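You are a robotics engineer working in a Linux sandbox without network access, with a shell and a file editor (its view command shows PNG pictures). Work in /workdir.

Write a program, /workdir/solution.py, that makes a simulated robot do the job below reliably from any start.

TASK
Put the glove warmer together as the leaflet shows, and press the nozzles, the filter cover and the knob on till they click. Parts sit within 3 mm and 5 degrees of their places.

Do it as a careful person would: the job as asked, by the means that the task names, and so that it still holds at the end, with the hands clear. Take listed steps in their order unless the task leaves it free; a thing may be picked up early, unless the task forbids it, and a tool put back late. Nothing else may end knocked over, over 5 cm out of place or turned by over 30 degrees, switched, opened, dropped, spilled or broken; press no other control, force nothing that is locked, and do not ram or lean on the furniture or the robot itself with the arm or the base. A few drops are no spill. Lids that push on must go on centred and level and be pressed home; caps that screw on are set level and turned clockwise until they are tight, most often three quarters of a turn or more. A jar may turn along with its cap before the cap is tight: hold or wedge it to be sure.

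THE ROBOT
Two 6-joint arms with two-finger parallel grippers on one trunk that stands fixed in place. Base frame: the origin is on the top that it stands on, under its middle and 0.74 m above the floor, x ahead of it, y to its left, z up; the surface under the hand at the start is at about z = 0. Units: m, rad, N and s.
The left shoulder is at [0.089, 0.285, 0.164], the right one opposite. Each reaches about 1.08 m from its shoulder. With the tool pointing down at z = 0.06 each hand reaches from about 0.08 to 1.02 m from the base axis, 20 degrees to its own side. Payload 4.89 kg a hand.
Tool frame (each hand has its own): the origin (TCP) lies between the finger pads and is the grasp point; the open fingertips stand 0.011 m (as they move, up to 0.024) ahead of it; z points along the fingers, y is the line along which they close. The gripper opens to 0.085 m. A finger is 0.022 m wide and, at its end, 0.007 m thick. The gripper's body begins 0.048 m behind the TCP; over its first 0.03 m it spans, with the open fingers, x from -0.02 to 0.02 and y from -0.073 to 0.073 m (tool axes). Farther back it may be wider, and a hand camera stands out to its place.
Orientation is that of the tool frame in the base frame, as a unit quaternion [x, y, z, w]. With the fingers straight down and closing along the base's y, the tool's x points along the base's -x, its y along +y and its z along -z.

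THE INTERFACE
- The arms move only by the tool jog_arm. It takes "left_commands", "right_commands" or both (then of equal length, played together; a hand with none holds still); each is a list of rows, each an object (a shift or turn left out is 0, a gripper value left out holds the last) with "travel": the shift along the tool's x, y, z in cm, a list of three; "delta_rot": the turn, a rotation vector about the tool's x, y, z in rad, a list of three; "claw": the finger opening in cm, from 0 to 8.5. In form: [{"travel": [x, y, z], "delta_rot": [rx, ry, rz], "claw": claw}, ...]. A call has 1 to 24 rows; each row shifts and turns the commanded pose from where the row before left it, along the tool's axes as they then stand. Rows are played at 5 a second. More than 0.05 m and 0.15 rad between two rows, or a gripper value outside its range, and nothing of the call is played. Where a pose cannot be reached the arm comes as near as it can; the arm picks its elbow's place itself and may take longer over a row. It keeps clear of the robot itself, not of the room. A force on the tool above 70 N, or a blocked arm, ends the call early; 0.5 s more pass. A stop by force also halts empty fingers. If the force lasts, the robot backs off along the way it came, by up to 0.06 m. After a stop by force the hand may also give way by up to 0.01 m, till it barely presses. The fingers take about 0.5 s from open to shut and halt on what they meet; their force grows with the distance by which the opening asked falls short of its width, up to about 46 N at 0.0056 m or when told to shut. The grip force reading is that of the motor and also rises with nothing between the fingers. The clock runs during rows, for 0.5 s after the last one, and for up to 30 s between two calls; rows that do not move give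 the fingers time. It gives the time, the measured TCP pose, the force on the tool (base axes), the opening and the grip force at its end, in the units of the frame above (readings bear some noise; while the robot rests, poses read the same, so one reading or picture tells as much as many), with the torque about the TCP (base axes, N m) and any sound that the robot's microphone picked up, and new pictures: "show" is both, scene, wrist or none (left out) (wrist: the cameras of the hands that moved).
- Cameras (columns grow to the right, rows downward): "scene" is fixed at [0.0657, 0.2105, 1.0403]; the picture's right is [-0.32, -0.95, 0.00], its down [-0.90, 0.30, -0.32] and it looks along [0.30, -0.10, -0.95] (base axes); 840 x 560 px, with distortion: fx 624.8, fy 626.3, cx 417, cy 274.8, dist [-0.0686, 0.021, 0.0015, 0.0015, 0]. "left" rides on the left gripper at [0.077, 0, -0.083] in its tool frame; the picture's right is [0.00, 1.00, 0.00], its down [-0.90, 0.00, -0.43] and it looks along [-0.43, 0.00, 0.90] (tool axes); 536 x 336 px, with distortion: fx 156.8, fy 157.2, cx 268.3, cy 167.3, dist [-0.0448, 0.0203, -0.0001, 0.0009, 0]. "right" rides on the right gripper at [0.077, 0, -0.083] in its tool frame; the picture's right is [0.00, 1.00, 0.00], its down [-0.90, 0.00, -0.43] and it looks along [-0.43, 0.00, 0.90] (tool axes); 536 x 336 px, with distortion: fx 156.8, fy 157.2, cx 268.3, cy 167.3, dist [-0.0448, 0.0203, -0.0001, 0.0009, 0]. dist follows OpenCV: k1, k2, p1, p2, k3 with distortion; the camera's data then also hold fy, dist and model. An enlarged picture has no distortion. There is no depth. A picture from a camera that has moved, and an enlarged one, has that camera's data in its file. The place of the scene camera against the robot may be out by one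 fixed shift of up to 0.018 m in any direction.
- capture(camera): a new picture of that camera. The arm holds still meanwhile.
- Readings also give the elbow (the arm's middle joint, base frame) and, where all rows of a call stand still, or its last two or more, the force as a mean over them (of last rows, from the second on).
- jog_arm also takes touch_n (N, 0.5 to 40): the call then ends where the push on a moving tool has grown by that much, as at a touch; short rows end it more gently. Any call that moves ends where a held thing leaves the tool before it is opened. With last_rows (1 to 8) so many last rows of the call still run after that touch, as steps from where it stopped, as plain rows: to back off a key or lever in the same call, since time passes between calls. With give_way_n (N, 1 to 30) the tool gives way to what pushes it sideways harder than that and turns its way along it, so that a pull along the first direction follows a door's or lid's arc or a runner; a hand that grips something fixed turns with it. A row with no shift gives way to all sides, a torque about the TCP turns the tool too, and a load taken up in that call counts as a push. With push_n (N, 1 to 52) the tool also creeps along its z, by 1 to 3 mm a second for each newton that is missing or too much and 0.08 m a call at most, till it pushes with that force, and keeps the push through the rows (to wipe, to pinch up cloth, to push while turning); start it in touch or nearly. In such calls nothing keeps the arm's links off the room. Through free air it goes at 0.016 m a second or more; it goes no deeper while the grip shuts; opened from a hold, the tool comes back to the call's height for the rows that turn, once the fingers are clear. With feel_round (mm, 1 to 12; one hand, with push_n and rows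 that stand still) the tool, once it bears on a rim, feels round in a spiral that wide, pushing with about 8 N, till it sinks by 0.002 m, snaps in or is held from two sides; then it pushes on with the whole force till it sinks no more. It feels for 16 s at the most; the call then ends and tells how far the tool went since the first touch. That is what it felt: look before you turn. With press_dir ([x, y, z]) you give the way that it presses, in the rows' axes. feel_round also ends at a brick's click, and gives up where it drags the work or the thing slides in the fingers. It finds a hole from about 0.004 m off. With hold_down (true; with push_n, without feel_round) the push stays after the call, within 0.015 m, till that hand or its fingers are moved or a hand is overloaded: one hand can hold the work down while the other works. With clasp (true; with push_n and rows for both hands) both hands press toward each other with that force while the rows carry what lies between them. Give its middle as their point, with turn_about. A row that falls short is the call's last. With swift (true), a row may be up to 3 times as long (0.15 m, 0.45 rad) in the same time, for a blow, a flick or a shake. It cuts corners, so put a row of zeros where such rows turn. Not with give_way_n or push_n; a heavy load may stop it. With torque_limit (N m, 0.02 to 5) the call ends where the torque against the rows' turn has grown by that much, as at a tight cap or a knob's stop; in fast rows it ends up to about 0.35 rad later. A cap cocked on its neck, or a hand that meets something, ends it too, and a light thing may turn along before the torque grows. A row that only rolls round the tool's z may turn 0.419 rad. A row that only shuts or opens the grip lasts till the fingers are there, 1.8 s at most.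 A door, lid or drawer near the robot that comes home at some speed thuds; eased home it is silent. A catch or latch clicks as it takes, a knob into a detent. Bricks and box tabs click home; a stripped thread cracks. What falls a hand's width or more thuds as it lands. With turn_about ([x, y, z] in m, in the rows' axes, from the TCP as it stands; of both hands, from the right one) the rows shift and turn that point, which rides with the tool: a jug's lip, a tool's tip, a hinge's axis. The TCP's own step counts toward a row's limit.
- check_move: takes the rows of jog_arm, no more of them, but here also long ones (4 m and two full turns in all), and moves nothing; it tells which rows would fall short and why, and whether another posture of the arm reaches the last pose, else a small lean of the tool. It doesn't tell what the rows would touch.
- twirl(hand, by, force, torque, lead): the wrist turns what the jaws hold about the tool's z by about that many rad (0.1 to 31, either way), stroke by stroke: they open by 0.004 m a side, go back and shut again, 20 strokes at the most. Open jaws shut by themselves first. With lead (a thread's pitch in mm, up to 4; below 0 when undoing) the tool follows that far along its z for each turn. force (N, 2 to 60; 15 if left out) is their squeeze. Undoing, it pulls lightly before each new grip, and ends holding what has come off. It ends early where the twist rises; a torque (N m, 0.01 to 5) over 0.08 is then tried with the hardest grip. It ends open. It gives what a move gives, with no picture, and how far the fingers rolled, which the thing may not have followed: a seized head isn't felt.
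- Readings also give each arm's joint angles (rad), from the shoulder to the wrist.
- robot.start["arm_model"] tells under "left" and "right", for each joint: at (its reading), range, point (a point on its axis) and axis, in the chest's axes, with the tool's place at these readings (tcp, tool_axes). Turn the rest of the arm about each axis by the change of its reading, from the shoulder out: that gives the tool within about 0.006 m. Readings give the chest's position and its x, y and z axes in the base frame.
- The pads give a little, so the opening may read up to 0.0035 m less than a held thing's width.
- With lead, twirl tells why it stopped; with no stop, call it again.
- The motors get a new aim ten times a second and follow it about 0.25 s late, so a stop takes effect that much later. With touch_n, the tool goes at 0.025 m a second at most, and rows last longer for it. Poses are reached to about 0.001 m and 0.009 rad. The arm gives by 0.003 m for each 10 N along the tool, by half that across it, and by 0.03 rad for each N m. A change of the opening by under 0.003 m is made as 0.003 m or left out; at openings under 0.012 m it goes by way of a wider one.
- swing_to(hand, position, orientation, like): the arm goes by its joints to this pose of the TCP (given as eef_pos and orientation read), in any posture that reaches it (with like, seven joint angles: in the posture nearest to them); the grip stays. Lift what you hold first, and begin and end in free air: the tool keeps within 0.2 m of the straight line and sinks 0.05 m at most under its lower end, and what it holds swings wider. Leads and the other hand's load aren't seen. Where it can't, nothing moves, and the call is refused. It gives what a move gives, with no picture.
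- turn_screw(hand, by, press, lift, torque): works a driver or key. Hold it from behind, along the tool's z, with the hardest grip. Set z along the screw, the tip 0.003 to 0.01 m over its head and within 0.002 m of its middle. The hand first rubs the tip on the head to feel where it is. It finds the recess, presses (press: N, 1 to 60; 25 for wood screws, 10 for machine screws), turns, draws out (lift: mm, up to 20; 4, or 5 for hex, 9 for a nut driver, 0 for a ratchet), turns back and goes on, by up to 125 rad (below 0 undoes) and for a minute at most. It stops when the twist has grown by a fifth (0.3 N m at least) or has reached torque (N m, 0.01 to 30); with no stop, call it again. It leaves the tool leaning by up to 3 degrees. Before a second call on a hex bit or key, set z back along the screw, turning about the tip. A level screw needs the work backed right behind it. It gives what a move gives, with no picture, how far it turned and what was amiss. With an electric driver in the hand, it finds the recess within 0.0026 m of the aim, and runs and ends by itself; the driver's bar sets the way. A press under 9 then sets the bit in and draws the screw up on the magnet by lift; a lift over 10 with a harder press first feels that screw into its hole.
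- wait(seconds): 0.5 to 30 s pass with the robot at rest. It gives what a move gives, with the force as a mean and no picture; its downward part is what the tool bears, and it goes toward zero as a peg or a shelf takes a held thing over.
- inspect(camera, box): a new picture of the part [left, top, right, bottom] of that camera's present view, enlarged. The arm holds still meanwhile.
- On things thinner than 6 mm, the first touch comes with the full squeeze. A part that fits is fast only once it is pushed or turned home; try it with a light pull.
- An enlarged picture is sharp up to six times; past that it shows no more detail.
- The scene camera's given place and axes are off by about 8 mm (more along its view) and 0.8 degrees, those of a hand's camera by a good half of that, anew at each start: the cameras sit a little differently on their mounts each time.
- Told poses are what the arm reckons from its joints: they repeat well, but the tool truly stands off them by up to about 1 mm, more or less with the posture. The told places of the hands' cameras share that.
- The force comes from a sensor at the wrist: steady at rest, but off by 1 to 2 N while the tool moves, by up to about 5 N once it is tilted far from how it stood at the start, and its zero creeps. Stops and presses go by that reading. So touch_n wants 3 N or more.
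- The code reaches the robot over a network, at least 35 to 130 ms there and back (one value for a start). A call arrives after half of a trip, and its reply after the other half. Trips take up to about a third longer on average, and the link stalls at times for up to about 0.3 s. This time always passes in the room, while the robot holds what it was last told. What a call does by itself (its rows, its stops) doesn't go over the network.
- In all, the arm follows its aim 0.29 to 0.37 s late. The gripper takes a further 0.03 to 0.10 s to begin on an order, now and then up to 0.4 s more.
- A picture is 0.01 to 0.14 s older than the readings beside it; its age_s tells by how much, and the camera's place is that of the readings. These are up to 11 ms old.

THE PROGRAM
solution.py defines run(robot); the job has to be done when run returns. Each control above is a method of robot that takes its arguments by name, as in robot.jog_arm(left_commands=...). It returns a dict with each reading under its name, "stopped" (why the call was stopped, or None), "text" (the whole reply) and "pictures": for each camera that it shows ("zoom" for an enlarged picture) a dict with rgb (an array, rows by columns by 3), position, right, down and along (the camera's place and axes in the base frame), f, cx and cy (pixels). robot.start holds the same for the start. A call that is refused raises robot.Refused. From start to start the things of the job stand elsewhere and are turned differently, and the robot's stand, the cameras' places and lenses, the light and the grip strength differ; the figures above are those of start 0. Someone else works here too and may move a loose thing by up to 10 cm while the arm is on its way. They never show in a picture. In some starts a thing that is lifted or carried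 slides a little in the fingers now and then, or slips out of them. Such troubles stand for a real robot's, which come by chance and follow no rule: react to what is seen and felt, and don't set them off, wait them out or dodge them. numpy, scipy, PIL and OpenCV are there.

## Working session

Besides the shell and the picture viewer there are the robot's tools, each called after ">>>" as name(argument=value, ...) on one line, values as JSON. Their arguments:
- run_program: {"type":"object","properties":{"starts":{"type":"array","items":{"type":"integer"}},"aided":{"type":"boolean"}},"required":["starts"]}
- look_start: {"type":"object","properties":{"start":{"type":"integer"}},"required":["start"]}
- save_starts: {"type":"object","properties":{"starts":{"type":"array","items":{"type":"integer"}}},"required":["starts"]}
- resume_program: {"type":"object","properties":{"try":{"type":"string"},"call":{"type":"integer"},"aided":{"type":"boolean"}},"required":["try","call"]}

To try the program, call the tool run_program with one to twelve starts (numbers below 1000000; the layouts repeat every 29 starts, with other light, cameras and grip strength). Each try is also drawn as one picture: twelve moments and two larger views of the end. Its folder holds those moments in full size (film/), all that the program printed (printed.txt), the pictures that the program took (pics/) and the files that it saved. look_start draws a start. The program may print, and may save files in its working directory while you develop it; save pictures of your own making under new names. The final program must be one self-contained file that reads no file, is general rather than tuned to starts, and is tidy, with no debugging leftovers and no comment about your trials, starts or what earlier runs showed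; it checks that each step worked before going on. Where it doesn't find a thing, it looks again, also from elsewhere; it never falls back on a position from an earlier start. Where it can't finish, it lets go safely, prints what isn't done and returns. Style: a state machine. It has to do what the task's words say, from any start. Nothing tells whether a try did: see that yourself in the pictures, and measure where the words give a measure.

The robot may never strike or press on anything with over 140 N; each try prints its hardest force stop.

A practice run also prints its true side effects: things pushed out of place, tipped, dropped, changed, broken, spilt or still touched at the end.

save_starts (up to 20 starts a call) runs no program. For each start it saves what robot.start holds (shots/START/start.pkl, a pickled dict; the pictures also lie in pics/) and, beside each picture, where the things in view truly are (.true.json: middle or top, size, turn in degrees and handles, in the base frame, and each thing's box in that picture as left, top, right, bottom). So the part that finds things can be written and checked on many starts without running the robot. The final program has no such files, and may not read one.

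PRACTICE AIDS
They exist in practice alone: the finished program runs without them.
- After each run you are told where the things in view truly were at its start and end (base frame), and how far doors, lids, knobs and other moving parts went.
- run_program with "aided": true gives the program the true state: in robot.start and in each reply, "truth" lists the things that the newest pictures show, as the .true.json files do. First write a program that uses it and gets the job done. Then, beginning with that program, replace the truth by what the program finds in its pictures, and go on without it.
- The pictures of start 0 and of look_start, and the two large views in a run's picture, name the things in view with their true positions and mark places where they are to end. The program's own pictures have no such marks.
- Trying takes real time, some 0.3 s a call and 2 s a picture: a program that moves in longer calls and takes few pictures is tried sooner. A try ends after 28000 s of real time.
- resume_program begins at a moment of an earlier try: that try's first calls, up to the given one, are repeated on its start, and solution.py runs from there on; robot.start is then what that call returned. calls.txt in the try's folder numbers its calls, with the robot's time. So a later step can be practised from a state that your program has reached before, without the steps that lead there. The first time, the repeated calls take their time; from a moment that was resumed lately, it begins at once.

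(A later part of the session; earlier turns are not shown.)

```bash
cd /workdir && cat src/p3_motion.py src/p4_vision.py
```

```text
# ---------------------------------------------------------------------------------------------
# Moving the arms
# ---------------------------------------------------------------------------------------------
class Trouble(Exception):
    """A step did not go as planned; the state machine decides what to try next."""


class NoWay(Trouble):
    """The arm hasn't moved, for want of a clear way."""


class Arms:
    """The robot's controls in terms of poses in the base frame."""

    def __init__(self, robot):
        self.robot, self.readings = robot, robot.start
        self.aim = {hand: self.tool(hand) for hand in HANDS}
        self.clicked = False

    def tool(self, hand):
        return pose(self.readings[f"{hand}_eef_pos"], Rotation.from_quat(self.readings[f"{hand}_orientation"]).as_matrix())

    def joints(self, hand):
        return np.delete(self.readings[f"{hand}_joint angles"], 2)

    def opening(self, hand):
        return self.readings[f"{hand}_finger_gap"]

    def force(self, hand):
        return vec(*self.readings.get(f"{hand}_mean force", self.readings[f"{hand}_force"]))

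    def note(self, reply):
        self.readings = reply
        self.clicked |= any(sound in str(reply.get("heard")) for sound in ("snap", "click"))
        return reply["stopped"] or ("the arm fell short" if "out of reach" in reply["text"] else None)

    def rows_to(self, hand, tools):
        steps = [inverse(a) @ b for a, b in zip([self.aim[hand], *tools[:-1]], tools)]
        return [{"travel": (100 * step[:3, 3]).tolist(), "delta_rot": rotvec_of(step[:3, :3]).tolist()} for step in steps]

    def follow(self, hand, tools, opening=None, **options):
        """Plays one row for each pose; returns why the arm was stopped, or None."""
        for first in range(0, len(tools), 24):
            chunk = tools[first:first + 24]
            rows = self.rows_to(hand, chunk)
            if opening is not None:
                rows[0]["claw"] = 100 * opening
            stopped = self.note(self.robot.jog_arm(**{f"{hand}_commands": rows}, **options))
            # Each move ends a little off by chance, so only half of a small miss is put down to the arm's sag.
            near = np.all(np.less(gap_between(chunk[-1], self.tool(hand)), (0.004, 0.03)))
            self.aim[hand] = blend(chunk[-1], self.tool(hand), 0.5 if near and not stopped else 1)
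            if stopped:
                return stopped
        return None

    def line(self, hand, goal, stride=0.03, rest=1, **options):
        """Moves the tool along a straight line, then rests for some rows."""
        start = self.aim[hand]
        distance, angle = gap_between(start, goal)
        count = int(max(distance / stride, angle / 0.1)) + 1
        tools = [blend(start, goal, share) for share in np.arange(1, count + 1) / count]
        return self.follow(hand, tools + [goal] * rest, **options)

    def settle(self, hand, goal):
        """Takes out what a move has fallen short of its goal."""
        for _ in range(3):
            if np.any(np.greater(gap_between(goal, self.tool(hand)), (0.0008, 0.007))):
                self.line(hand, goal, rest=2)

    def travel(self, hand, corners):
        way = interpolate(hand, corners, 0.04, 0.135)
        tools = list(forward(hand, way)[0])
        return self.follow(hand, tools[1:] + tools[-1:])

    def set_opening(self, hand, opening):
        return self.follow(hand, [self.aim[hand]] * 2, opening)

    def swing(self, hand, joints):
        """Goes to a posture by the joints, which also turns a wrist over."""
        tool = forward(hand, joints)[0][0]
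        self.note(self.robot.swing_to(hand=hand, position=tool[:3, 3].tolist(), like=np.insert(joints, 2, 0).tolist(),
                                      orientation=Rotation.from_matrix(tool[:3, :3]).as_quat().tolist()))
        self.aim[hand] = self.tool(hand)

    def rest(self):
        self.note(self.robot.wait(seconds=0.5))


# ---------------------------------------------------------------------------------------------
# What things look like
# ---------------------------------------------------------------------------------------------
# Colours as (log red/green, log blue/green), in light that gives the table the first tone of wood.
PALETTE = {
    "wood": [(0.32, -0.53), (0.27, -0.44), (0.42, -0.70)],
    "grey": [(0.03, -0.12)],
    "yellow": [(0.14, -0.95), (0.22, -1.5)],
    "orange": [(0.62, -0.75), (0.75, -1.25), (1.0, -1.0)],
    "sheen": [(0.5, -0.47), (0.33, -0.27), (0.21, -0.15)],
    "red": [(0.55, -0.2), (1.2, -0.3)],
    "teal": [(-0.5, -0.12), (-1.0, -0.12)],
    "blue": [(-0.25, 0.25), (-0.5, 0.55)],
}
# pieces: convex point sets with their colours. marks: points on edges in faces that look along +z,
# each with the direction that leads from the bright side to the dark one. Below `sunk` it is hidden.
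Shape = namedtuple("Shape", "pieces marks sunk", defaults=(-1,))
NO_MARKS = np.zeros((0, 2, 3))


def lathe(profile, spot=(0, 0)):
    return np.vstack([circle(48) * radius + (*spot, z) for radius, z in profile])


def box_corners(xs, ys, zs):
    return vec(*((x, y, z) for x in xs for y in ys for z in zs))


def hull_of(solid):
    x, y, z = solid.half + solid.margin
    return apply(solid.frame, lathe([(x, -z), (x, z)]) if solid.round else box_corners((-x, x), (-y, y), (-z, z)))


def ring_marks(radius, z, outward, spot=(0, 0), count=32):
    return np.stack([circle(count) * radius + (*spot, z), circle(count) * outward], 1)


def base_shape():
    sockets = [(lathe([(SOCKET_OUTER, DECK), (SOCKET_OUTER, SOCKET_TOP)], spot), f"glossy {colour}")
               for spot, colour in zip(SOCKETS, SOCKET_COLOURS)]
    ticks = []
    for angle in np.radians(np.arange(-30, 211, 30)):
        tick = flat_pose(*SHAFT, DECK, angle)
        ticks += [(apply(tick, vec(radius, side * 0.0008, 0)), side * tick[:3, 1])
                  for radius in (0.024, 0.027) for side in (-1, 1)]
        ticks += [(apply(tick, vec(0.0254 + side * 0.0033, 0, 0)), side * tick[:3, 0]) for side in (-1, 1)]
    return Shape(sockets, np.array(ticks))


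def part_shape(kind):
    radius, height, marks = kind.radius, kind.height, NO_MARKS
    if kind is TRAY:
        corners = box_corners(*((TRAY_CORNER - half, half - TRAY_CORNER) for half in TRAY_HALF), (0,))
        wall = [(TRAY_CORNER, 0), (TRAY_CORNER, height - 0.001), (TRAY_CORNER - 0.0008, height)]
        pieces = [np.vstack([lathe(wall, corner[:2]) for corner in corners])]
    elif kind in TUBES:
        pieces = [lathe([(radius - 0.001, 0), (radius, 0.001), (radius, height - NECK)]),
                  lathe([(NECK_RADIUS, height - NECK), (NECK_RADIUS, height)])]
        marks = ring_marks(BORE, height, -1, count=48)
    else:
        pieces = [lathe([(CROWNS[kind][0][0], 0)] + [(r, height - depth) for r, depth in CROWNS[kind]])]
    if kind is COVER:
        marks = np.vstack([ring_marks(ring + side * COVER_RING_WIDTH / 2, height, -side, count=16)
                           for ring in COVER_RINGS for side in (-1, 1)])
    return Shape([(piece, kind.colour) for piece in pieces], marks)


def leaflet_shape():
    top = LEAFLET_HEIGHT * vec(0, np.tan(LEAFLET_LEAN), 1)
    corners = [side * LEAFLET_HALF_WIDTH * EX + share * top for side in (-1, 1) for share in (0, 1)]
    return Shape([(np.array(corners), "white")], NO_MARKS)


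def hand_pieces(opening):
    """Convex point sets, in the tool frame, that cover the hand as its camera sees it."""
    half, tip = opening / 2, fingertip(opening)
    pieces = [box_corners((-0.02, 0.02), (-0.073, 0.073), (-0.06, -0.048)),
              box_corners((-0.02, 0.03), (-0.073, 0.073), (-0.09, -0.06))]
    for side in (-1, 1):
        sections = [box_corners((-wide, wide), (side * inner, side * outer), (z,)) for wide, inner, outer, z in (
            (0.011, half, half + 0.008, tip), (0.011, half, half + 0.014, tip - 0.037),
            (0.015, half, half + 0.028, tip - 0.04), (0.02, 0.006, 0.062 + 0.15 * opening, -0.055))]
        pieces += [np.vstack(pair) for pair in zip(sections, sections[1:])]
    return pieces


BASE_SHAPE, LEAFLET_SHAPE = base_shape(), leaflet_shape()
SHAPES = {step.kind: part_shape(step.kind) for step in STEPS}


# ---------------------------------------------------------------------------------------------
# Pictures
# ---------------------------------------------------------------------------------------------
LENS_GAP = 0.03  # nothing comes nearer to a camera


def told_frame(picture):
    axes = np.column_stack([picture[name] for name in ("right", "down", "along")])
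    return pose(picture["position"], Rotation.from_matrix(axes).as_matrix())


@dataclass
class Camera:
    mount: np.ndarray  # its told frame in the tool frame
    lens: dict  # the data of its plain pictures
    correction: np.ndarray = field(default_factory=pose)  # its true frame in the told one
    table: np.ndarray = None  # the table's colour in its pictures

    def box_around(self, tool, points):
        """The part of the plain picture to enlarge so as to see those of the points that are in it."""
        size = vec(*self.lens["rgb"].shape[1::-1])
        local = apply(inverse(tool @ self.mount @ self.correction), points)
        flat = local[:, :2] / np.maximum(local[:, 2:], 0.005)
        radial = np.minimum((flat ** 2).sum(1, keepdims=True), 3)
        flat *= np.polyval([*self.lens["dist"][1::-1], 1], radial)
        pixels = np.clip(flat * self.lens["f"] + (self.lens["cx"], self.lens["cy"]), 0, size)
        half = size / 2 * np.clip(((np.ptp(pixels, axis=0) + 12) / size).max(), 1 / 6, 1)
        middle = np.clip((pixels.min(0) + pixels.max(0)) / 2, half, size - half)
        return np.r_[middle - half, middle + half].round().astype(int).tolist()


class View:
    """An undistorted picture of a hand camera."""

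    def __init__(self, camera, picture, opening, arms=()):
        self.camera, self.told, self.opening, self.arms = camera, told_frame(picture), opening, list(arms)
        self.tool = self.told @ inverse(camera.mount)
        self.rgb = cv2.GaussianBlur(picture["rgb"].astype(np.float32), (0, 0), 0.8)
        self.focal, self.centre = picture["f"], vec(picture["cx"], picture["cy"])
        self.masks = {}
        if camera.table is None:
            tone = np.log(self.rgb + 8)
            wooden = norm(tone[..., ::2] - tone[..., 1:2] - PALETTE["wood"][0]) < 0.22
            camera.table = np.median(self.rgb[wooden & (self.open_area() > 0)], 0)

    @property
    def frame(self):
        return self.told @ self.camera.correction

    @property
    def eye(self):
        return self.frame[:3, 3]

    def project(self, points):
        """The pixels and depths of points."""
        local = apply(inverse(self.frame), points)
        depth = np.maximum(local[..., 2], 0.005)
        return local[..., :2] / depth[..., None] * self.focal + self.centre, depth

    def sample(self, image, pixels, outside=0.0):
        places = np.clip(pixels, -1e4, 1e4).astype(np.float32).reshape(len(pixels), -1, 2)
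        values = cv2.remap(image, places, None, cv2.INTER_LINEAR, borderValue=(outside,) * 3)
        return values.reshape(pixels.shape[:-1] + image.shape[2:])

    def mask(self, colour):
        """How surely each pixel has this colour, from 0 to 1."""
        if not self.masks:
            tone = np.log(self.rgb + 8) - np.log(self.camera.table + 8).astype(np.float32)
            chroma = tone[..., ::2] - tone[..., 1:2] + np.float32(PALETTE["wood"][0])
            away = {name: np.min([norm(chroma - np.float32(tone)) for tone in tones], 0) for name, tones in PALETTE.items()}
            second = np.sort(list(away.values()), 0)[:2]
            for name, distance in away.items():
                self.masks[name] = np.clip(0.5 + (second.sum(0) - 2 * np.minimum(distance, second[1])
                                                  - np.maximum(distance - second[1], 0)) / 0.16, 0, 1)
            self.masks["white"] = self.masks["grey"] * np.minimum(np.exp(tone[..., 1]) / 1.3, 1)
            for name in ("orange", "red"):
                self.masks[name] = np.minimum(self.masks[name] + 0.7 * self.masks["sheen"], 1)
            for name in SOCKET_COLOURS:  # a highlight washes the colour out, but not to the deck's grey
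                self.masks[f"glossy {name}"] = np.maximum(self.masks[name], 0.6 * (1 - self.masks["grey"]))
        return self.masks[colour]

    def open_area(self, screens=()):
        """1 where neither the hand nor any of the solids `screens` covers the picture."""
        area = np.ones(self.rgb.shape[:2], np.float32)
        for points in [apply(self.tool, piece) for piece in hand_pieces(self.opening)] + [*map(hull_of, screens)]:
            local = apply(inverse(self.frame), points)
            ahead, behind = local[local[:, 2] > LENS_GAP, None], local[local[:, 2] <= LENS_GAP]
            if len(ahead):
                cut = ahead + (behind - ahead) * (ahead[..., 2:] - LENS_GAP) / (ahead - behind)[..., 2:]
                local = np.vstack([ahead[:, 0], cut.reshape(-1, 3)])
                pixels = local[:, :2] / local[:, 2:] * self.focal + self.centre
                cv2.fillConvexPoly(area, cv2.convexHull(pixels.astype(np.int32)), 0)
        return cv2.erode(area, np.ones((7, 7), np.uint8), borderValue=0)


# ---------------------------------------------------------------------------------------------
# Fitting a shape to the edges in pictures
# ---------------------------------------------------------------------------------------------
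# support: the share of the edges in sight that were found; sight: the share that was in sight.
Fit = namedtuple("Fit", "frame support sight")
# The edge points in sight, the ways that move them along their normals, and what was found at them.
Edges = namedtuple("Edges", "points ways offsets worth sight")
NEAR_REACH, NEAR_SCALE = 0.0025, 0.0007  # m, and m for each pixel


def outline(view, points, count=72):
    """Points on the outline of a convex point set, the outward normals there, and its polygon."""
    pixels, depth = view.project(points)
    corners = cv2.convexHull(pixels.astype(np.float32), returnPoints=False)[:, 0]
    following = np.roll(corners, -1)
    sides = pixels[following] - pixels[corners]
    run = np.r_[0, np.cumsum(norm(sides) * (depth[corners] + depth[following]))]
    place = np.interp((np.arange(count) + 0.5) / count * run[-1], run, np.arange(len(run)))
    side, share = place.astype(int), place[:, None] % 1
    normals = unit(sides[side]) @ vec((0, -1), (1, 0))
    return points[corners[side]] * (1 - share) + points[following[side]] * share, normals, pixels[corners]


def expected_edges(view, shape, frame, with_marks):
    """Yields the points, picture normals and inner colour (None for marks) of the shape's edges."""
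    outlines = [outline(view, apply(frame, piece)) for piece, _ in shape.pieces]
    for (points, normals, polygon), (_, colour) in zip(outlines, shape.pieces):
        beyond, bare = view.project(points)[0] + 2 * normals, apply(inverse(frame), points)[:, 2] > shape.sunk
        for other in (other.astype(np.float32) for _, _, other in outlines if other is not polygon):
            bare &= [cv2.pointPolygonTest(other, pixel, False) < 0 for pixel in beyond.tolist()]
        yield points[bare], normals[bare], colour
    if with_marks and len(shape.marks):
        points, across = apply(frame, shape.marks[:, 0]), shape.marks[:, 1] @ frame[:3, :3].T
        along = view.project(points + 1e-4 * np.cross(across, frame[:3, 2]))[0] - view.project(points)[0]
        facing = unit(view.eye - points) @ frame[:3, 2] > 0.3
        yield points[facing], (unit(along) @ vec((0, -1), (1, 0)))[facing], None


def edge_offsets(view, points, normals, colour, reach):
    """How far out along its normal the edge near each point lies (m; nan where there is none), and how much it tells.

    From near by an edge counts even where shade or gloss hides the part's colour, but it tells less.
    """
    pixels, depth = view.project(points)
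    scale = depth / view.focal
    span = np.clip(reach / scale, 2.0, 60)
    steps = np.arange(-2 * int(span.max()) - 10, 2 * int(span.max()) + 11) / 2
    lines = pixels[:, None] + steps[:, None] * normals[:, None]
    sideways = normals[:, None, ::-1] * (1, -1)
    profile = sum(view.sample(view.rgb, lines + offset * sideways, np.nan) for offset in (-1, 0, 1)) / 3
    slope = gaussian_filter1d(profile, 1.5, 1, order=1)
    if colour is None:
        strength = -slope.mean(2) / (gaussian_filter1d(profile.mean(2), 3, 1) + 20) * 40
        coloured = weight = np.ones_like(strength)
    else:
        inside = view.sample(view.mask(colour), lines)
        inner, outer = np.roll(inside, 6, 1), np.roll(inside, -6, 1)
        strength, coloured = norm(slope), (inner - outer) / (inner + 0.3)
        weight = np.maximum(coloured, 0.45 * (1 - inner * outer) * (strength > 2) * (reach < NEAR_REACH) * (scale < NEAR_SCALE)[:, None])
    peak = (strength >= np.roll(strength, 1, 1)) & (strength > np.roll(strength, -1, 1))
    usable = peak & (np.abs(steps) <= span[:, None]) & (weight > 0.15) & (strength > 1)
    merit = np.where(usable, np.sqrt(np.abs(strength)) * weight * (1 - 0.5 * (steps / span[:, None]) ** 2), 0)
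    best, rows = np.clip(merit.argmax(1), 1, None), np.arange(len(points))
    before, at, after = (strength[rows, best + offset] for offset in (-1, 0, 1))
    fraction = 0.5 * (before - after) / np.minimum(before - 2 * at + after, -1e-6)
    return np.where(usable.any(1), (steps[best] + fraction / 2) * scale, np.nan), np.where(coloured[rows, best] > 0.15, 1, 0.4)


def measure(view, area, shape, frame, reach):
    found, total = [(np.zeros((0, 3)), np.zeros((0, 3)), np.zeros(0), np.zeros(0))], 0
    for points, normals, colour in expected_edges(view, shape, frame, reach < NEAR_REACH):
        total += len(points)
        seen = view.sample(area, view.project(points)[0]) > 0.99 if len(points) else []
        if np.any(seen):
            points, normals = points[seen], normals[seen]
            slant = ((view.project(points)[0] - view.centre) / view.focal * normals).sum(1)
            ways = np.column_stack([normals, -slant]) @ view.frame[:3, :3].T
            found.append((points, ways, *edge_offsets(view, points, normals, colour, reach)))
    points, *rest = map(np.concatenate, zip(*found))
    return Edges(points, *rest, len(points) / max(total, 1))


def leverage(edges, pivot):
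    """The change of each edge offset for a shift along, and a turn about, each axis of `pivot`."""
    return np.hstack([edges.ways @ pivot[:3, :3], np.cross(edges.points - pivot[:3, 3], edges.ways) @ pivot[:3, :3]])


def fit(views, areas, shape, frame, pivot, slack, reach, camera_slack=(0,) * 6, doubt=0.0):
    """Moves `frame` until the shape's edges meet those in the views, which must lie within `reach`.

    `slack` tells how freely it may shift along and turn about the axes of `pivot`. With `camera_slack`
    the mounting of the views' camera is corrected too. The views may disagree by `doubt`.
    """
    slack, change = np.r_[slack, camera_slack], np.zeros(12)
    start, camera = inverse(pivot) @ frame, views[0].camera
    mounting = camera.correction
    blur = np.mean([norm(view.eye - frame[:3, 3]) / view.focal for view in views])
    reaches = [r for r in reach * 0.62 ** np.arange(12) if r > 0.0012 + doubt] + [0.0012 + doubt] * 2
    for reach in reaches:
        measures = [measure(view, area, shape, frame, reach) for view, area in zip(views, areas)]
        levers = np.vstack([np.hstack([leverage(edges, pivot), -leverage(edges, view.frame)])
                            for view, edges in zip(views, measures)]) * slack
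        offsets, worth = np.hstack([(edges.offsets, edges.worth) for edges in measures])
        levers, found, worth = (values[np.isfinite(offsets)] for values in (levers, offsets, worth))
        sight = max(edges.sight for edges in measures)
        if len(found) < 8:
            return Fit(frame, 0.0, sight)
        step, trust = np.zeros(12), 20 * len(views) / len(offsets) / 0.0002 ** 2
        for tolerance in np.maximum(reach * vec(1, 0.6, 0.4, 0.3), 0.0005 + 1.5 * blur + doubt):
            weighted = levers.T * trust / (1 + ((found - levers @ step) / tolerance) ** 2) ** 2
            step = np.linalg.solve(weighted @ levers + np.eye(12), weighted @ found - change)
        change += step
        moved = change * slack
        frame = pivot @ pose(moved[:3], turn(moved[3:6])) @ start
        camera.correction = mounting @ pose(moved[6:9], turn(moved[9:]))
    agreeing = np.abs(found - levers @ step) < 0.0005 + 0.6 * blur + doubt
    return Fit(frame, worth[agreeing].sum() / len(offsets), sight)


def refit(view, area, shape, frame, pivot, slack, reach):
    """Fits a shape that is either just where it was thought to be or somewhere within `reach`."""
    return max((fit([view], [area], shape, frame, pivot, slack, r) for r in sorted({0.95 * NEAR_REACH, reach})),
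               key=lambda result: result.support)


# ---------------------------------------------------------------------------------------------
# Searching the table
# ---------------------------------------------------------------------------------------------
CELL = 0.004
TABLE_GRID = np.stack(np.meshgrid(np.arange(-0.06, 0.72, CELL), np.arange(-0.46, 0.74, CELL), [0.0], indexing="ij"), -1)[:, :, 0]
# A cue: points of a thing, all at one height, where a colour counts for it, or against it if weight < 0.
Cue = namedtuple("Cue", "colour weight points")


class TableMap:
    """The colours that a set of views shows in level planes over the table."""

    def __init__(self, views, areas):
        self.views, self.areas, self.planes = views, areas, {}

    def plane(self, colour, z):
        key = colour, round(z, 3)
        if key not in self.planes:
            total, count = 0, 0
            for view, area in zip(self.views, self.areas):
                pixels = view.project(TABLE_GRID + z * EZ)[0]
                seen = view.sample(area, pixels)
                total, count = total + seen * view.sample(view.mask(colour), pixels), count + seen
            self.planes[key] = total / np.maximum(count, 1)
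        return self.planes[key]

    def search(self, cues, headings, count, apart, least):
        """The level poses at which the cues match best, with their scores."""
        scores = []
        for heading in headings:
            score = 0
            for cue in cues:
                cells = np.round(cue.points @ turn(heading * EZ).T / CELL).astype(int)[:, :2]
                middle = np.abs(cells).max(0)
                kernel = np.zeros(2 * middle + 1, np.float32)
                np.add.at(kernel, tuple((cells + middle).T), cue.weight / len(cells))
                score = score + cv2.filter2D(self.plane(cue.colour, cue.points[0, 2]), -1, kernel,
                                             borderType=cv2.BORDER_CONSTANT)
            scores.append(score)
        best, chosen, found = np.max(scores, 0), np.argmax(scores, 0), []
        while len(found) < count and best.max() > least:
            cell = np.unravel_index(best.argmax(), best.shape)
            found.append((flat_pose(*TABLE_GRID[cell], headings[chosen[cell]]), best[cell]))
            best[norm(TABLE_GRID - TABLE_GRID[cell]) < apart] = 0
        return found


def row_of(xs, y, z):
    return box_corners(xs, (y,), (z,))


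def base_cues():
    along = np.linspace(-0.14, 0.14, 15)
    rims = [Cue(colour, 0.25, circle(16) * (SOCKET_OUTER - 0.0025) + (*spot, SOCKET_TOP))
            for spot, colour in zip(SOCKETS, SOCKET_COLOURS)]
    return rims + [Cue("grey", 0.4, row_of(along, -0.04, DECK)), Cue("grey", -0.2, row_of(along, 0.11, DECK))]


def leaflet_cues():
    along, slope = np.linspace(-1, 1, 21) * (LEAFLET_HALF_WIDTH - 0.006), np.tan(LEAFLET_LEAN)
    beside = (-LEAFLET_HALF_WIDTH - 0.012, LEAFLET_HALF_WIDTH + 0.012)
    return [Cue("grey", 0.4, row_of(along, 0.008 * slope, 0.008)), Cue("grey", -0.4, row_of(along, -0.008, 0)),
            Cue("white", 0.3, row_of(along, 0.12 * slope, 0.12)), Cue("white", 0.3, row_of(along, 0.24 * slope, 0.24)),
            Cue("grey", -0.1, row_of(beside, 0.008 * slope, 0.008))]


def part_cues(part):
    """Cuts through a part that rests at the origin, and a ring round the highest one."""
    solid, steps = part.solid(), np.arange(-24, 25) * CELL
    low, high = (extreme(hull_of(solid._replace(margin=0))[:, 2]) for extreme in (min, max))
    cues = []
    for share in (0.3, 0.6, 0.85):
        points = box_corners(steps, steps, (low + share * (high - low),))
        away = distance_to_solid(solid, points) + solid.margin
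        cues.append(Cue(part.kind.colour, 1 / 3, points[away < -0.002]))
    return cues + [Cue(part.kind.colour, -0.6, points[np.abs(away - 0.012) < 0.003])]
```

```bash
cd /workdir && cat src/p5_eyes.py src/p6_choose.py
```

```text
# ---------------------------------------------------------------------------------------------
# Finding things
# ---------------------------------------------------------------------------------------------
CAMERA_SLACK = (0.005,) * 3 + (0.01,) * 3
VIEWS_DOUBT = 0.001  # m by which pictures from afar may disagree
# A held part hasn't slid, has slid a little or has slid far: its odds, and where along the part's
# axis the fit starts, with its slack and reach.
SLIDES = ((1.0, 0, (0.0005, 0.0005, 0.0001, 0.005, 0.006, 0.005), 0.95 * NEAR_REACH),
          (0.9, 0, (0.002, 0.0005, 0.005, 0.005, 0.025, 0.005), 0.008),
          (0.78, 0, (0.008, 0.0005, 0.01, 0.005, 0.12, 0.005), 0.016),
          *((0.75, shift, (0.004, 0.0005, 0.006, 0.005, 0.06, 0.005), 0.008) for shift in (-0.01, -0.018, -0.026, 0.01)))


def convincing(result, sight=0.2, support=0.45):
    return result.support > support and result.sight > sight


def surroundings(part, margin):
    return hull_of(part.solid()._replace(margin=margin))


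def landmarks(base, spot):
    """Points round the sockets next to a spot on the base, and round the dial if that is the spot."""
    away = norm(vec(*SOCKETS) - spot)
    near = [(*socket, SOCKET_TOP) for socket, distance in zip(SOCKETS, away) if distance <= 1.35 * away.min()]
    return apply(base, np.vstack([circle(12) * 0.03 + centre for centre in near + [(*SHAFT, DECK)] * (spot == SHAFT)]))


def guesses(table, kind, fallen):
    """Yields parts where the colours suggest them; a fallen one may lie, lean or be on the deck."""
    attitudes = [(0, CUP_FLOOR if kind in TUBES else 0, 16)]  # tilt in degrees, level and how many to try
    if fallen:
        attitudes.append((0, DECK, 4))
    if fallen and kind is not TRAY:
        attitudes += [(90, 0, 6), (90, DECK, 4), (68, 0, 4), (42, 0, 4)]
    for tilt, level, count in attitudes:
        attitude = resting(kind, np.radians(tilt), level)
        headings = np.radians(np.arange(0, 180 if tilt == 90 or kind is TRAY else 360 if tilt else 1, 10))
        for frame, _ in table.search(part_cues(Part(kind, attitude)), headings, count, 0.03, 0.2):
            yield Part(kind, frame @ attitude)


class Eyes:
    """Takes pictures with the hand cameras and keeps the world in step with them."""

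    def __init__(self, arms, world):
        self.arms, self.world = arms, world
        self.ruled_out = []  # parts that a closer look hasn't confirmed
        pictures = arms.readings["pictures"]
        self.cameras = {hand: Camera(inverse(arms.tool(hand)) @ told_frame(pictures[hand]), pictures[hand])
                        for hand in HANDS}

    def look(self, hand, points=None):
        """A view that shows the points, or all that the camera sees."""
        self.arms.rest()
        camera = self.cameras[hand]
        box = [0, 0, *camera.lens["rgb"].shape[1::-1]] if points is None else camera.box_around(self.arms.tool(hand), points)
        picture = self.arms.robot.inspect(camera=hand, box=box)["pictures"]["zoom"]
        return View(camera, picture, self.arms.opening(hand),
                    [solid for arm in HANDS for solid in arm_solids(arm, self.arms.joints(arm))])

    def fit_base(self, views, base, spot, slack, reach, camera_slack=None):
        areas = [view.open_area(self.world.part_solids() + view.arms) for view in views]
        problem = BASE_SHAPE, base, base @ flat_pose(*spot), (slack[0], slack[0], 0, 0, 0, slack[1]), reach
        if len(views) == 1 and not camera_slack:
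            return refit(*views, *areas, *problem)
        return fit(views, areas, *problem, camera_slack or (0,) * 6)

    def area_for(self, view, part):
        """The part of a view where nothing stands in front of a part."""
        nearer = part.middle + 0.002 * unit(view.eye - part.middle)
        return view.open_area([solid for solid in self.world.solids([part]) + view.arms
                               if distance_to_solid(solid, nearer) < distance_to_solid(solid, part.middle)])

    def fit_part(self, views, part, pivot, slack, reach, sunk=-1, change=pose()):
        """Fits a part, beginning at its frame as altered by `change`."""
        areas = [self.area_for(view, part) for view in views]
        problem = SHAPES[part.kind]._replace(sunk=sunk), part.frame @ change, pivot, slack, reach
        return refit(*views, *areas, *problem) if len(views) == 1 else fit(views, areas, *problem, doubt=VIEWS_DOUBT)

    def fit_resting(self, views, part, reach):
        """Fits a part that stands on a known level, or that lies either way round and may be propped up."""
        if part.upright:
            sunk = part.step.mouth - part.step.seat if part.step else CUP_TOP if part.kind in TUBES else -1
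            slack = reach, reach, 0, 0, 0, 0.15 if part.kind is TRAY else 0
            return self.fit_part(views, part, pose(part.middle), slack, reach, sunk)
        slack = reach, reach, reach / 2, 0.12, 0.12, 0.15
        return max((self.fit_part(views, part, pose(part.middle), slack, reach, change=change)
                    for change in (pose(), pose(part.kind.height * EZ, turn(np.pi * EX)))),
                   key=lambda result: result.support)

    def locate(self, hand, part, reach=0.008):
        """Looks closely at a resting part, and notes where it is if the fit is convincing."""
        result = self.fit_resting([self.look(hand, surroundings(part, reach))], part, reach)
        if convincing(result):
            part.frame = result.frame
        return result

    def locate_held(self, hand, part):
        """Looks how a part lies between the pads, where it can only slide and tilt; False if it isn't there."""
        view = self.look(hand, surroundings(part, 0.008))
        pads = apply(view.tool, (fingertip(2 * part.kind.radius) - 0.008) * EZ)
        across = unit(np.cross(view.tool[:3, 1], part.axis))
        pivot = pose(pads, np.column_stack([across, np.cross(part.axis, across), part.axis]))
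        result, best = None, -1
        for odds, shift, slack, reach in SLIDES:
            trial = self.fit_part([view], part, pivot, slack, reach, change=pose(shift * EZ))
            merit = trial.support * trial.sight ** 0.5 * odds
            if merit > best:
                result, best = trial, merit
            if result.support > 0.9 and convincing(result, sight=0.4):
                break
        if convincing(result):
            part.frame = result.frame
        return convincing(result)

    def locate_place(self, hand, step):
        """Where the foot of the part in this hand has to go, or None if the base isn't where it was."""
        world = self.world
        if step.kind in NOZZLES:
            tube = next(part for part in world.parts if part.step and part.kind in TUBES and part.step.spot == step.spot)
            neck = tube.foot + (tube.kind.height - NECK) * tube.axis
            view = self.look(hand, neck + box_corners(*[(-0.025, 0.025)] * 3))
            result = self.fit_part([view], tube, pose(neck), (0.002, 0.002, 0, 0, 0, 0), 0.005, tube.kind.height - 0.04)
            if not convincing(result, support=0.7):
                return None
            tube.frame = result.frame
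            return shifted(tube.frame, (tube.kind.height - NECK) * EZ)
        view = self.look(hand, landmarks(world.base, step.spot))
        result = self.fit_base([view], world.base, step.spot, (0.002, 0.003), 0.005)
        if not convincing(result, 0.04, 0.55):
            return None
        world.move_base(result.frame)
        return world.place_of(step)

    def is_gone(self, view, part):
        """Whether the view plainly shows something else where a part should be."""
        pixels = view.project(apply(part.frame, box_corners(*[np.linspace(-0.6, 0.6, 5) * part.kind.radius] * 2,
                                                            np.linspace(0.3, 0.8, 4) * part.kind.height)))[0]
        seen = view.sample(self.area_for(view, part), pixels) > 0.99
        return (seen.mean() > 0.5 and view.sample(view.mask(part.kind.colour), pixels)[seen].mean() < 0.25
                and not convincing(self.fit_resting([view], part, 0.006)))

    def base_is_gone(self, view):
        result = self.fit_base([view], self.world.base, (0, 0), (0.003, 0.01), 0.006)
        return result.sight > 0.15 and result.support < 0.3

    def follow_base(self, views):
        """Finds a base that has been moved; False if the views don't show it."""
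        base = self.find_base(views)
        if base is not None:
            self.world.move_base(base)
        return base is not None

    def find_base(self, views, camera_slack=None):
        table = TableMap(views, [view.open_area(view.arms) for view in views])
        for frame, _ in table.search(base_cues(), np.radians(np.arange(0, 360, 4)), 1, 0.05, 0.5):
            result = self.fit_base(views, frame, (0, 0), (0.01, 0.05), 0.012, camera_slack)
            if convincing(result):
                return result.frame
        return None

    def find_leaflet(self, views):
        areas = [view.open_area(view.arms) for view in views]
        for frame, _ in TableMap(views, areas).search(leaflet_cues(), np.radians(np.arange(-130, -49, 2)), 1, 0.05, 0.35):
            return fit(views, areas, LEAFLET_SHAPE, frame, frame, (0.01, 0.01, 0, 0, 0, 0.03), 0.012).frame
        return None

    def find_parts(self, views, fallen=False):
        """Adds the missing parts to the world as far as the views show them, the tall ones first."""
        world = self.world
        known = FIXTURES + world.part_solids() + world.socket_solids() + [world.leaflet_solid()]
        table = TableMap(views, [view.open_area(known + view.arms) for view in views])
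        for kind in sorted(set(world.missing()), key=lambda kind: (-kind.height, kind.name)):
            doubtful = []
            for guess in filter(self.may_be, guesses(table, kind, fallen)):
                result = self.fit_resting(views, guess, 0.01)
                if convincing(result, support=0.8) and self.may_be(Part(kind, result.frame)):
                    world.add(Part(kind, result.frame))
                elif convincing(result, support=0.58 if fallen else 0.45):
                    doubtful.append(result)
            for result in sorted(doubtful, key=lambda result: -result.support):
                if self.may_be(Part(kind, result.frame)):
                    world.add(Part(kind, result.frame))

    def may_be(self, part):
        """Whether such a part is missing and might be there."""
        return part.kind in self.world.missing() and self.world.has_room(part) and not any(
            other.kind is part.kind and norm(other.middle - part.middle) < 0.008 and other.axis @ part.axis > 0.9
            for other in self.ruled_out)


# ---------------------------------------------------------------------------------------------
# Choosing grips and viewpoints
# ---------------------------------------------------------------------------------------------
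PARK = {hand: backward(hand, pose(place, tool_axes(np.pi)))[0][0]
        for hand, place in zip(HANDS, ((0.7, 0.42, 0.42), (0.45, -0.5, 0.35)))}
HEADINGS = np.radians(np.arange(0, 360, 10))
LEANS = np.radians((0, 10, -10, 20, -20, 30, -30, 40, -40, 50, 60, -60, 70, -75, 90, -90))
AMPLE = 0.012  # more clearance than this makes a grip no better
JOINT_COST = 0.15  # for each radian that the joints have to go
FAIR_COST, DETOUR_COST = 3.5, 0.5
PICK_PLAY, PUT_PLAY = 0.018, 0.010  # how much wider than the part the fingers open
# pick: the tool in the part's frame. A move without a step sets the part aside, at `place`.
Move = namedtuple("Move", "cost hand part step place pick")


def grasp_of(kind, lean, reach):
    """The tool in a part's frame, with the part's axis running across the pads."""
    axes = tool_axes(0, lean)
    inset = np.clip(PAD_HALF_WIDTH / max(abs(np.tan(lean)), 1e-6), 0.008, 0.012)
    height = reach + inset * np.cos(lean) + PAD_HALF_WIDTH * abs(np.sin(lean))
    return pose(height * EZ - (fingertip(2 * kind.radius) - inset) * axes[:, 2], axes)


def grasps_for(part, step):
    """Yields the ways to hold a part, each with its handicap, the plainest first.

    Leaning far, the fingers can't press a part home, and a tube hides its socket from the camera.
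    """
    kind, balls = part.kind, hand_balls(2 * part.kind.radius)[PAD_BALLS:]
    most = 35 if step and step.clicks else 55 if step and kind in TUBES else 75 if part.upright else 95
    for lean in LEANS[np.abs(LEANS) < np.radians(most)]:
        for reach in [kind.reach] if part.upright else np.arange(kind.reach, 0, -0.027):
            grasp = grasp_of(kind, lean, reach)
            if np.all(distance_to_solid(Part(kind, pose()).solid(), apply(grasp, balls[:, :3])) > balls[:, 3] - 0.004):
                yield abs(lean) * (1.5 if step and step.clicks else 0.7) + 3 * (kind.reach - reach), grasp


def like_grasps(kind, grasp):
    """A grasp turned about the part's axis in all the ways that leave the part looking the same."""
    return np.array([flat_pose(0, 0, 0, heading) @ grasp for heading in ((0, np.pi) if kind is TRAY else HEADINGS)])


def lifted(tools, by):
    result = np.array(tools)
    result[..., 2, 3] += by
    return result


def clear_above(tools, part):
    """The tools raised till the fingers are over the part, and over all that is low and loose."""
    fingertips = placed_balls(tools.reshape(-1, 4, 4), hand_balls(2 * part.kind.radius)[:4])[0][..., 2].min(1)
    return lifted(tools, np.squeeze(max(surroundings(part, 0.018)[:, 2].max(), 0.078) - fingertips))


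def lookout(tool, step):
    """The pose, above and behind the one that seats a part, from which the camera sees the place."""
    rise = 0.03 + (step.mouth - step.seat if step else 0)
    back = (0.025 + 0.045 * max(tool[2, 0], 0)) * unit(tool[:3, 0] * (1, 1, 0))
    return shifted(tool, rise * EZ - back)


def grip_on(kind, held):
    balls = part_balls(kind)
    return Grip(2 * kind.radius, np.column_stack([apply(held, balls[:, :3]), balls[:, 3]]))


class Planner:
    def __init__(self, world):
        self.world = world
        self.shunned = {hand: [] for hand in HANDS}  # postures at which something went wrong
        self.taken_places = []  # places on the table that turned out not to be empty

    def space(self, hand, without=(), floor=0.0):
        return Space(hand, self.world.obstacles(without), PARK[OTHER[hand]], floor)

    def stroke_costs(self, space, lows, highs, opening):
        """The postures at the lower ends of straight strokes, and how poor each stroke is (inf if blocked)."""
        joints, free = space.room_at(lows, Grip(opening))
        for share in (1, 0.65, 0.3):
            open_ones = free > -0.002
            between = lows + share * (highs - lows)
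            free[open_ones] = np.minimum(free[open_ones], space.room_at(between[open_ones], Grip(opening))[1])
        costs = np.where(free > -0.002, 100 * np.maximum(AMPLE - free, 0), np.inf)
        costs += 0.1 * np.abs(joints[:, 5]) + 3 * np.abs(lows[:, 2, 1])  # a rolled wrist; fingers at unlike heights
        for shunned in self.shunned[space.hand]:
            costs += 2 * np.exp(-(norm(joints - shunned) / 0.5) ** 2)
        return joints, costs

    def put_costs(self, space, kind, step, place, grasps):
        puts = place @ grasps
        joints, costs = self.stroke_costs(space, puts, clear_above(puts, Part(kind, place)), 2 * kind.radius + PUT_PLAY)
        lookouts = np.array([lookout(put, step) for put in puts])
        costs[space.room_at(lookouts, grip_on(kind, inverse(grasps[0])))[1] < 0.003] = np.inf
        if step and kind not in NOZZLES:
            marks = landmarks(self.world.base, step.spot)
            costs += [0.8 * (apply(inverse(tool), marks)[:, 0] < -0.005).mean() for tool in lookouts]
        return joints, costs

    def move_to(self, part, step, place, without=()):
        """The best way to bring a part to a place, or None."""
        kind, best = part.kind, None
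        spaces = [self.space(hand, [part, *without]) for hand in HANDS]
        for handicap, grasp in grasps_for(part, step):
            if best and best.cost < handicap + 0.4:
                continue
            grasps = like_grasps(kind, grasp)
            picks = part.frame @ grasps
            for space in spaces:
                here, pick_costs = self.stroke_costs(space, picks, clear_above(picks, part), 2 * kind.radius + PICK_PLAY)
                if np.isinf(pick_costs).all():
                    continue
                there, put_costs = self.put_costs(space, kind, step, place, grasps)
                costs = handicap + pick_costs[:, None] + put_costs + JOINT_COST * np.abs(here[:, None] - there).sum(2)
                if costs.min() < (best.cost if best else np.inf):
                    best = Move(costs.min(), space.hand, part, step, place, grasps[costs.min(1).argmin()])
        return best

    def put_for(self, move, held, joints):
        """The best tool pose to bring a held part to its place, from the posture `joints`, or None."""
        place = self.world.place_of(move.step) if move.step else move.place
        grasps = like_grasps(move.part.kind, inverse(held))
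        there, costs = self.put_costs(self.space(move.hand, [move.part]), move.part.kind, move.step, place, grasps)
        costs += JOINT_COST * np.abs(there - joints).sum(1)
        return place @ grasps[costs.argmin()] if np.isfinite(costs).any() else None

    def fingertips_on(self, part, stroke, joints):
        """The best hand and tool pose to set the shut fingers on top of a part and move them by `stroke`, or None."""
        rise = part.kind.height / 2 if part.upright else part.kind.radius / norm(part.axis[:2])
        top, choices = part.middle + rise * EZ - 0.1 * stroke, []
        for hand in HANDS:
            for lean in np.radians((0, 15, -15)):
                tools = np.array([pose(top - fingertip(0) * axes[:, 2], axes)
                                  for axes in (tool_axes(heading, lean) for heading in HEADINGS)])
                costs = 4 * abs(lean)
                for way in (0.04 * EZ, stroke):
                    there, more = self.stroke_costs(self.space(hand, [part]), tools, pose(way) @ tools, 0)
                    costs += more + JOINT_COST / 2 * np.abs(there - joints[hand]).sum(1)
                choices.append((costs.min(), hand, tools[costs.argmin()]))
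        cost, hand, tool = min(choices, key=lambda choice: choice[0])
        return (hand, tool) if np.isfinite(cost) else None

    def way_out(self, part):
        """The level stroke that gives a part the most room."""
        strokes = 0.05 * circle(16)
        passed = np.linspace(0.2 * strokes, strokes, 5)[:, :, None] + apply(part.frame, part_balls(part.kind)[:, :3])
        room = np.min([distance_to_solid(solid, passed) for solid in self.world.solids([part])], 0)
        return strokes[np.minimum(room, 0.06).min(2).mean(0).argmax()]

    def free_places(self, part, lying=False):
        """Empty places on the table, the nearest first."""
        spots = box_corners(np.arange(0.22, 0.56, 0.04), np.arange(-0.3, 0.56, 0.04), (0.03,))
        solids = self.world.solids() + [block(place, (0, 0), (0.03, 0.03), 0, 0.06) for place in self.taken_places]
        room = np.min([distance_to_solid(solid, spots) for solid in solids], 0)
        spots = spots[room > part.solid().half[2 if lying else 0] + 0.05]
        attitude = resting(part.kind, np.pi / 2 * lying)
        return [flat_pose(x, y) @ attitude for x, y, _ in spots[np.argsort(norm(spots - part.foot))]]

    def moves_aside(self, part, lying=False):
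        return filter(None, (self.move_to(part, None, place) for place in self.free_places(part, lying)[:24:3]))

    def place_aside(self, move, held, joints):
        """An empty place on the table where the part in hand can be put down, or None."""
        return next((place for lying in (False, True) for place in self.free_places(move.part, lying)[:24]
                     if self.put_for(move._replace(step=None, place=place), held, joints) is not None), None)

    def detours(self, part, step):
        """Yields moves that set the part or a neighbour aside, each with the cost of doing the step that way."""
        place = self.world.place_of(step)
        for other in sorted(self.world.loose(), key=lambda other: norm(other.middle - part.middle))[:4]:
            if other is part or self.move_to(part, step, place, [other]):
                for first in self.moves_aside(other):
                    was, other.frame = other.frame, first.place
                    second = self.move_to(part, step, place)
                    other.frame = was
                    if second:
                        yield first._replace(cost=first.cost + second.cost + DETOUR_COST)

    def move_for(self, step):
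        """The move that does a step or, where that is poor, one that prepares a better one; or None."""
        fitting = self.world.loose(step.kind)
        moves = list(filter(None, (self.move_to(part, step, self.world.place_of(step)) for part in fitting)))
        if all(move.cost > FAIR_COST for move in moves):
            moves += [move for part in fitting for move in self.detours(part, step)]
        if not moves:
            moves = [move for part in fitting if not part.upright for move in self.moves_aside(part, lying=True)]
        return min(moves, key=lambda move: move.cost, default=None)

    def viewpoint(self, hand, grip, target, distance, heading, lean, floor):
        """A clear posture, as near as may be to the heading and lean, that has the target ahead of the camera."""
        choices = box_corners(HEADINGS, np.radians(np.arange(-20, 61, 10)), (0,))[:, :2]
        tools = [pose(target - axes @ (distance * EZ + CAMERA_IN_TOOL[:3, 3]), axes)
                 for axes in (tool_axes(*choice) for choice in choices)]
        joints, free = self.space(hand, floor=floor).room_at(tools, grip)
        costs = 0.5 * np.abs(wrap(choices[:, 0] - np.radians(heading))) + np.abs(choices[:, 1] - np.radians(lean))
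        return joints[np.where(free > 0.015, costs, np.inf).argmin()] if free.max() > 0.015 else None
```

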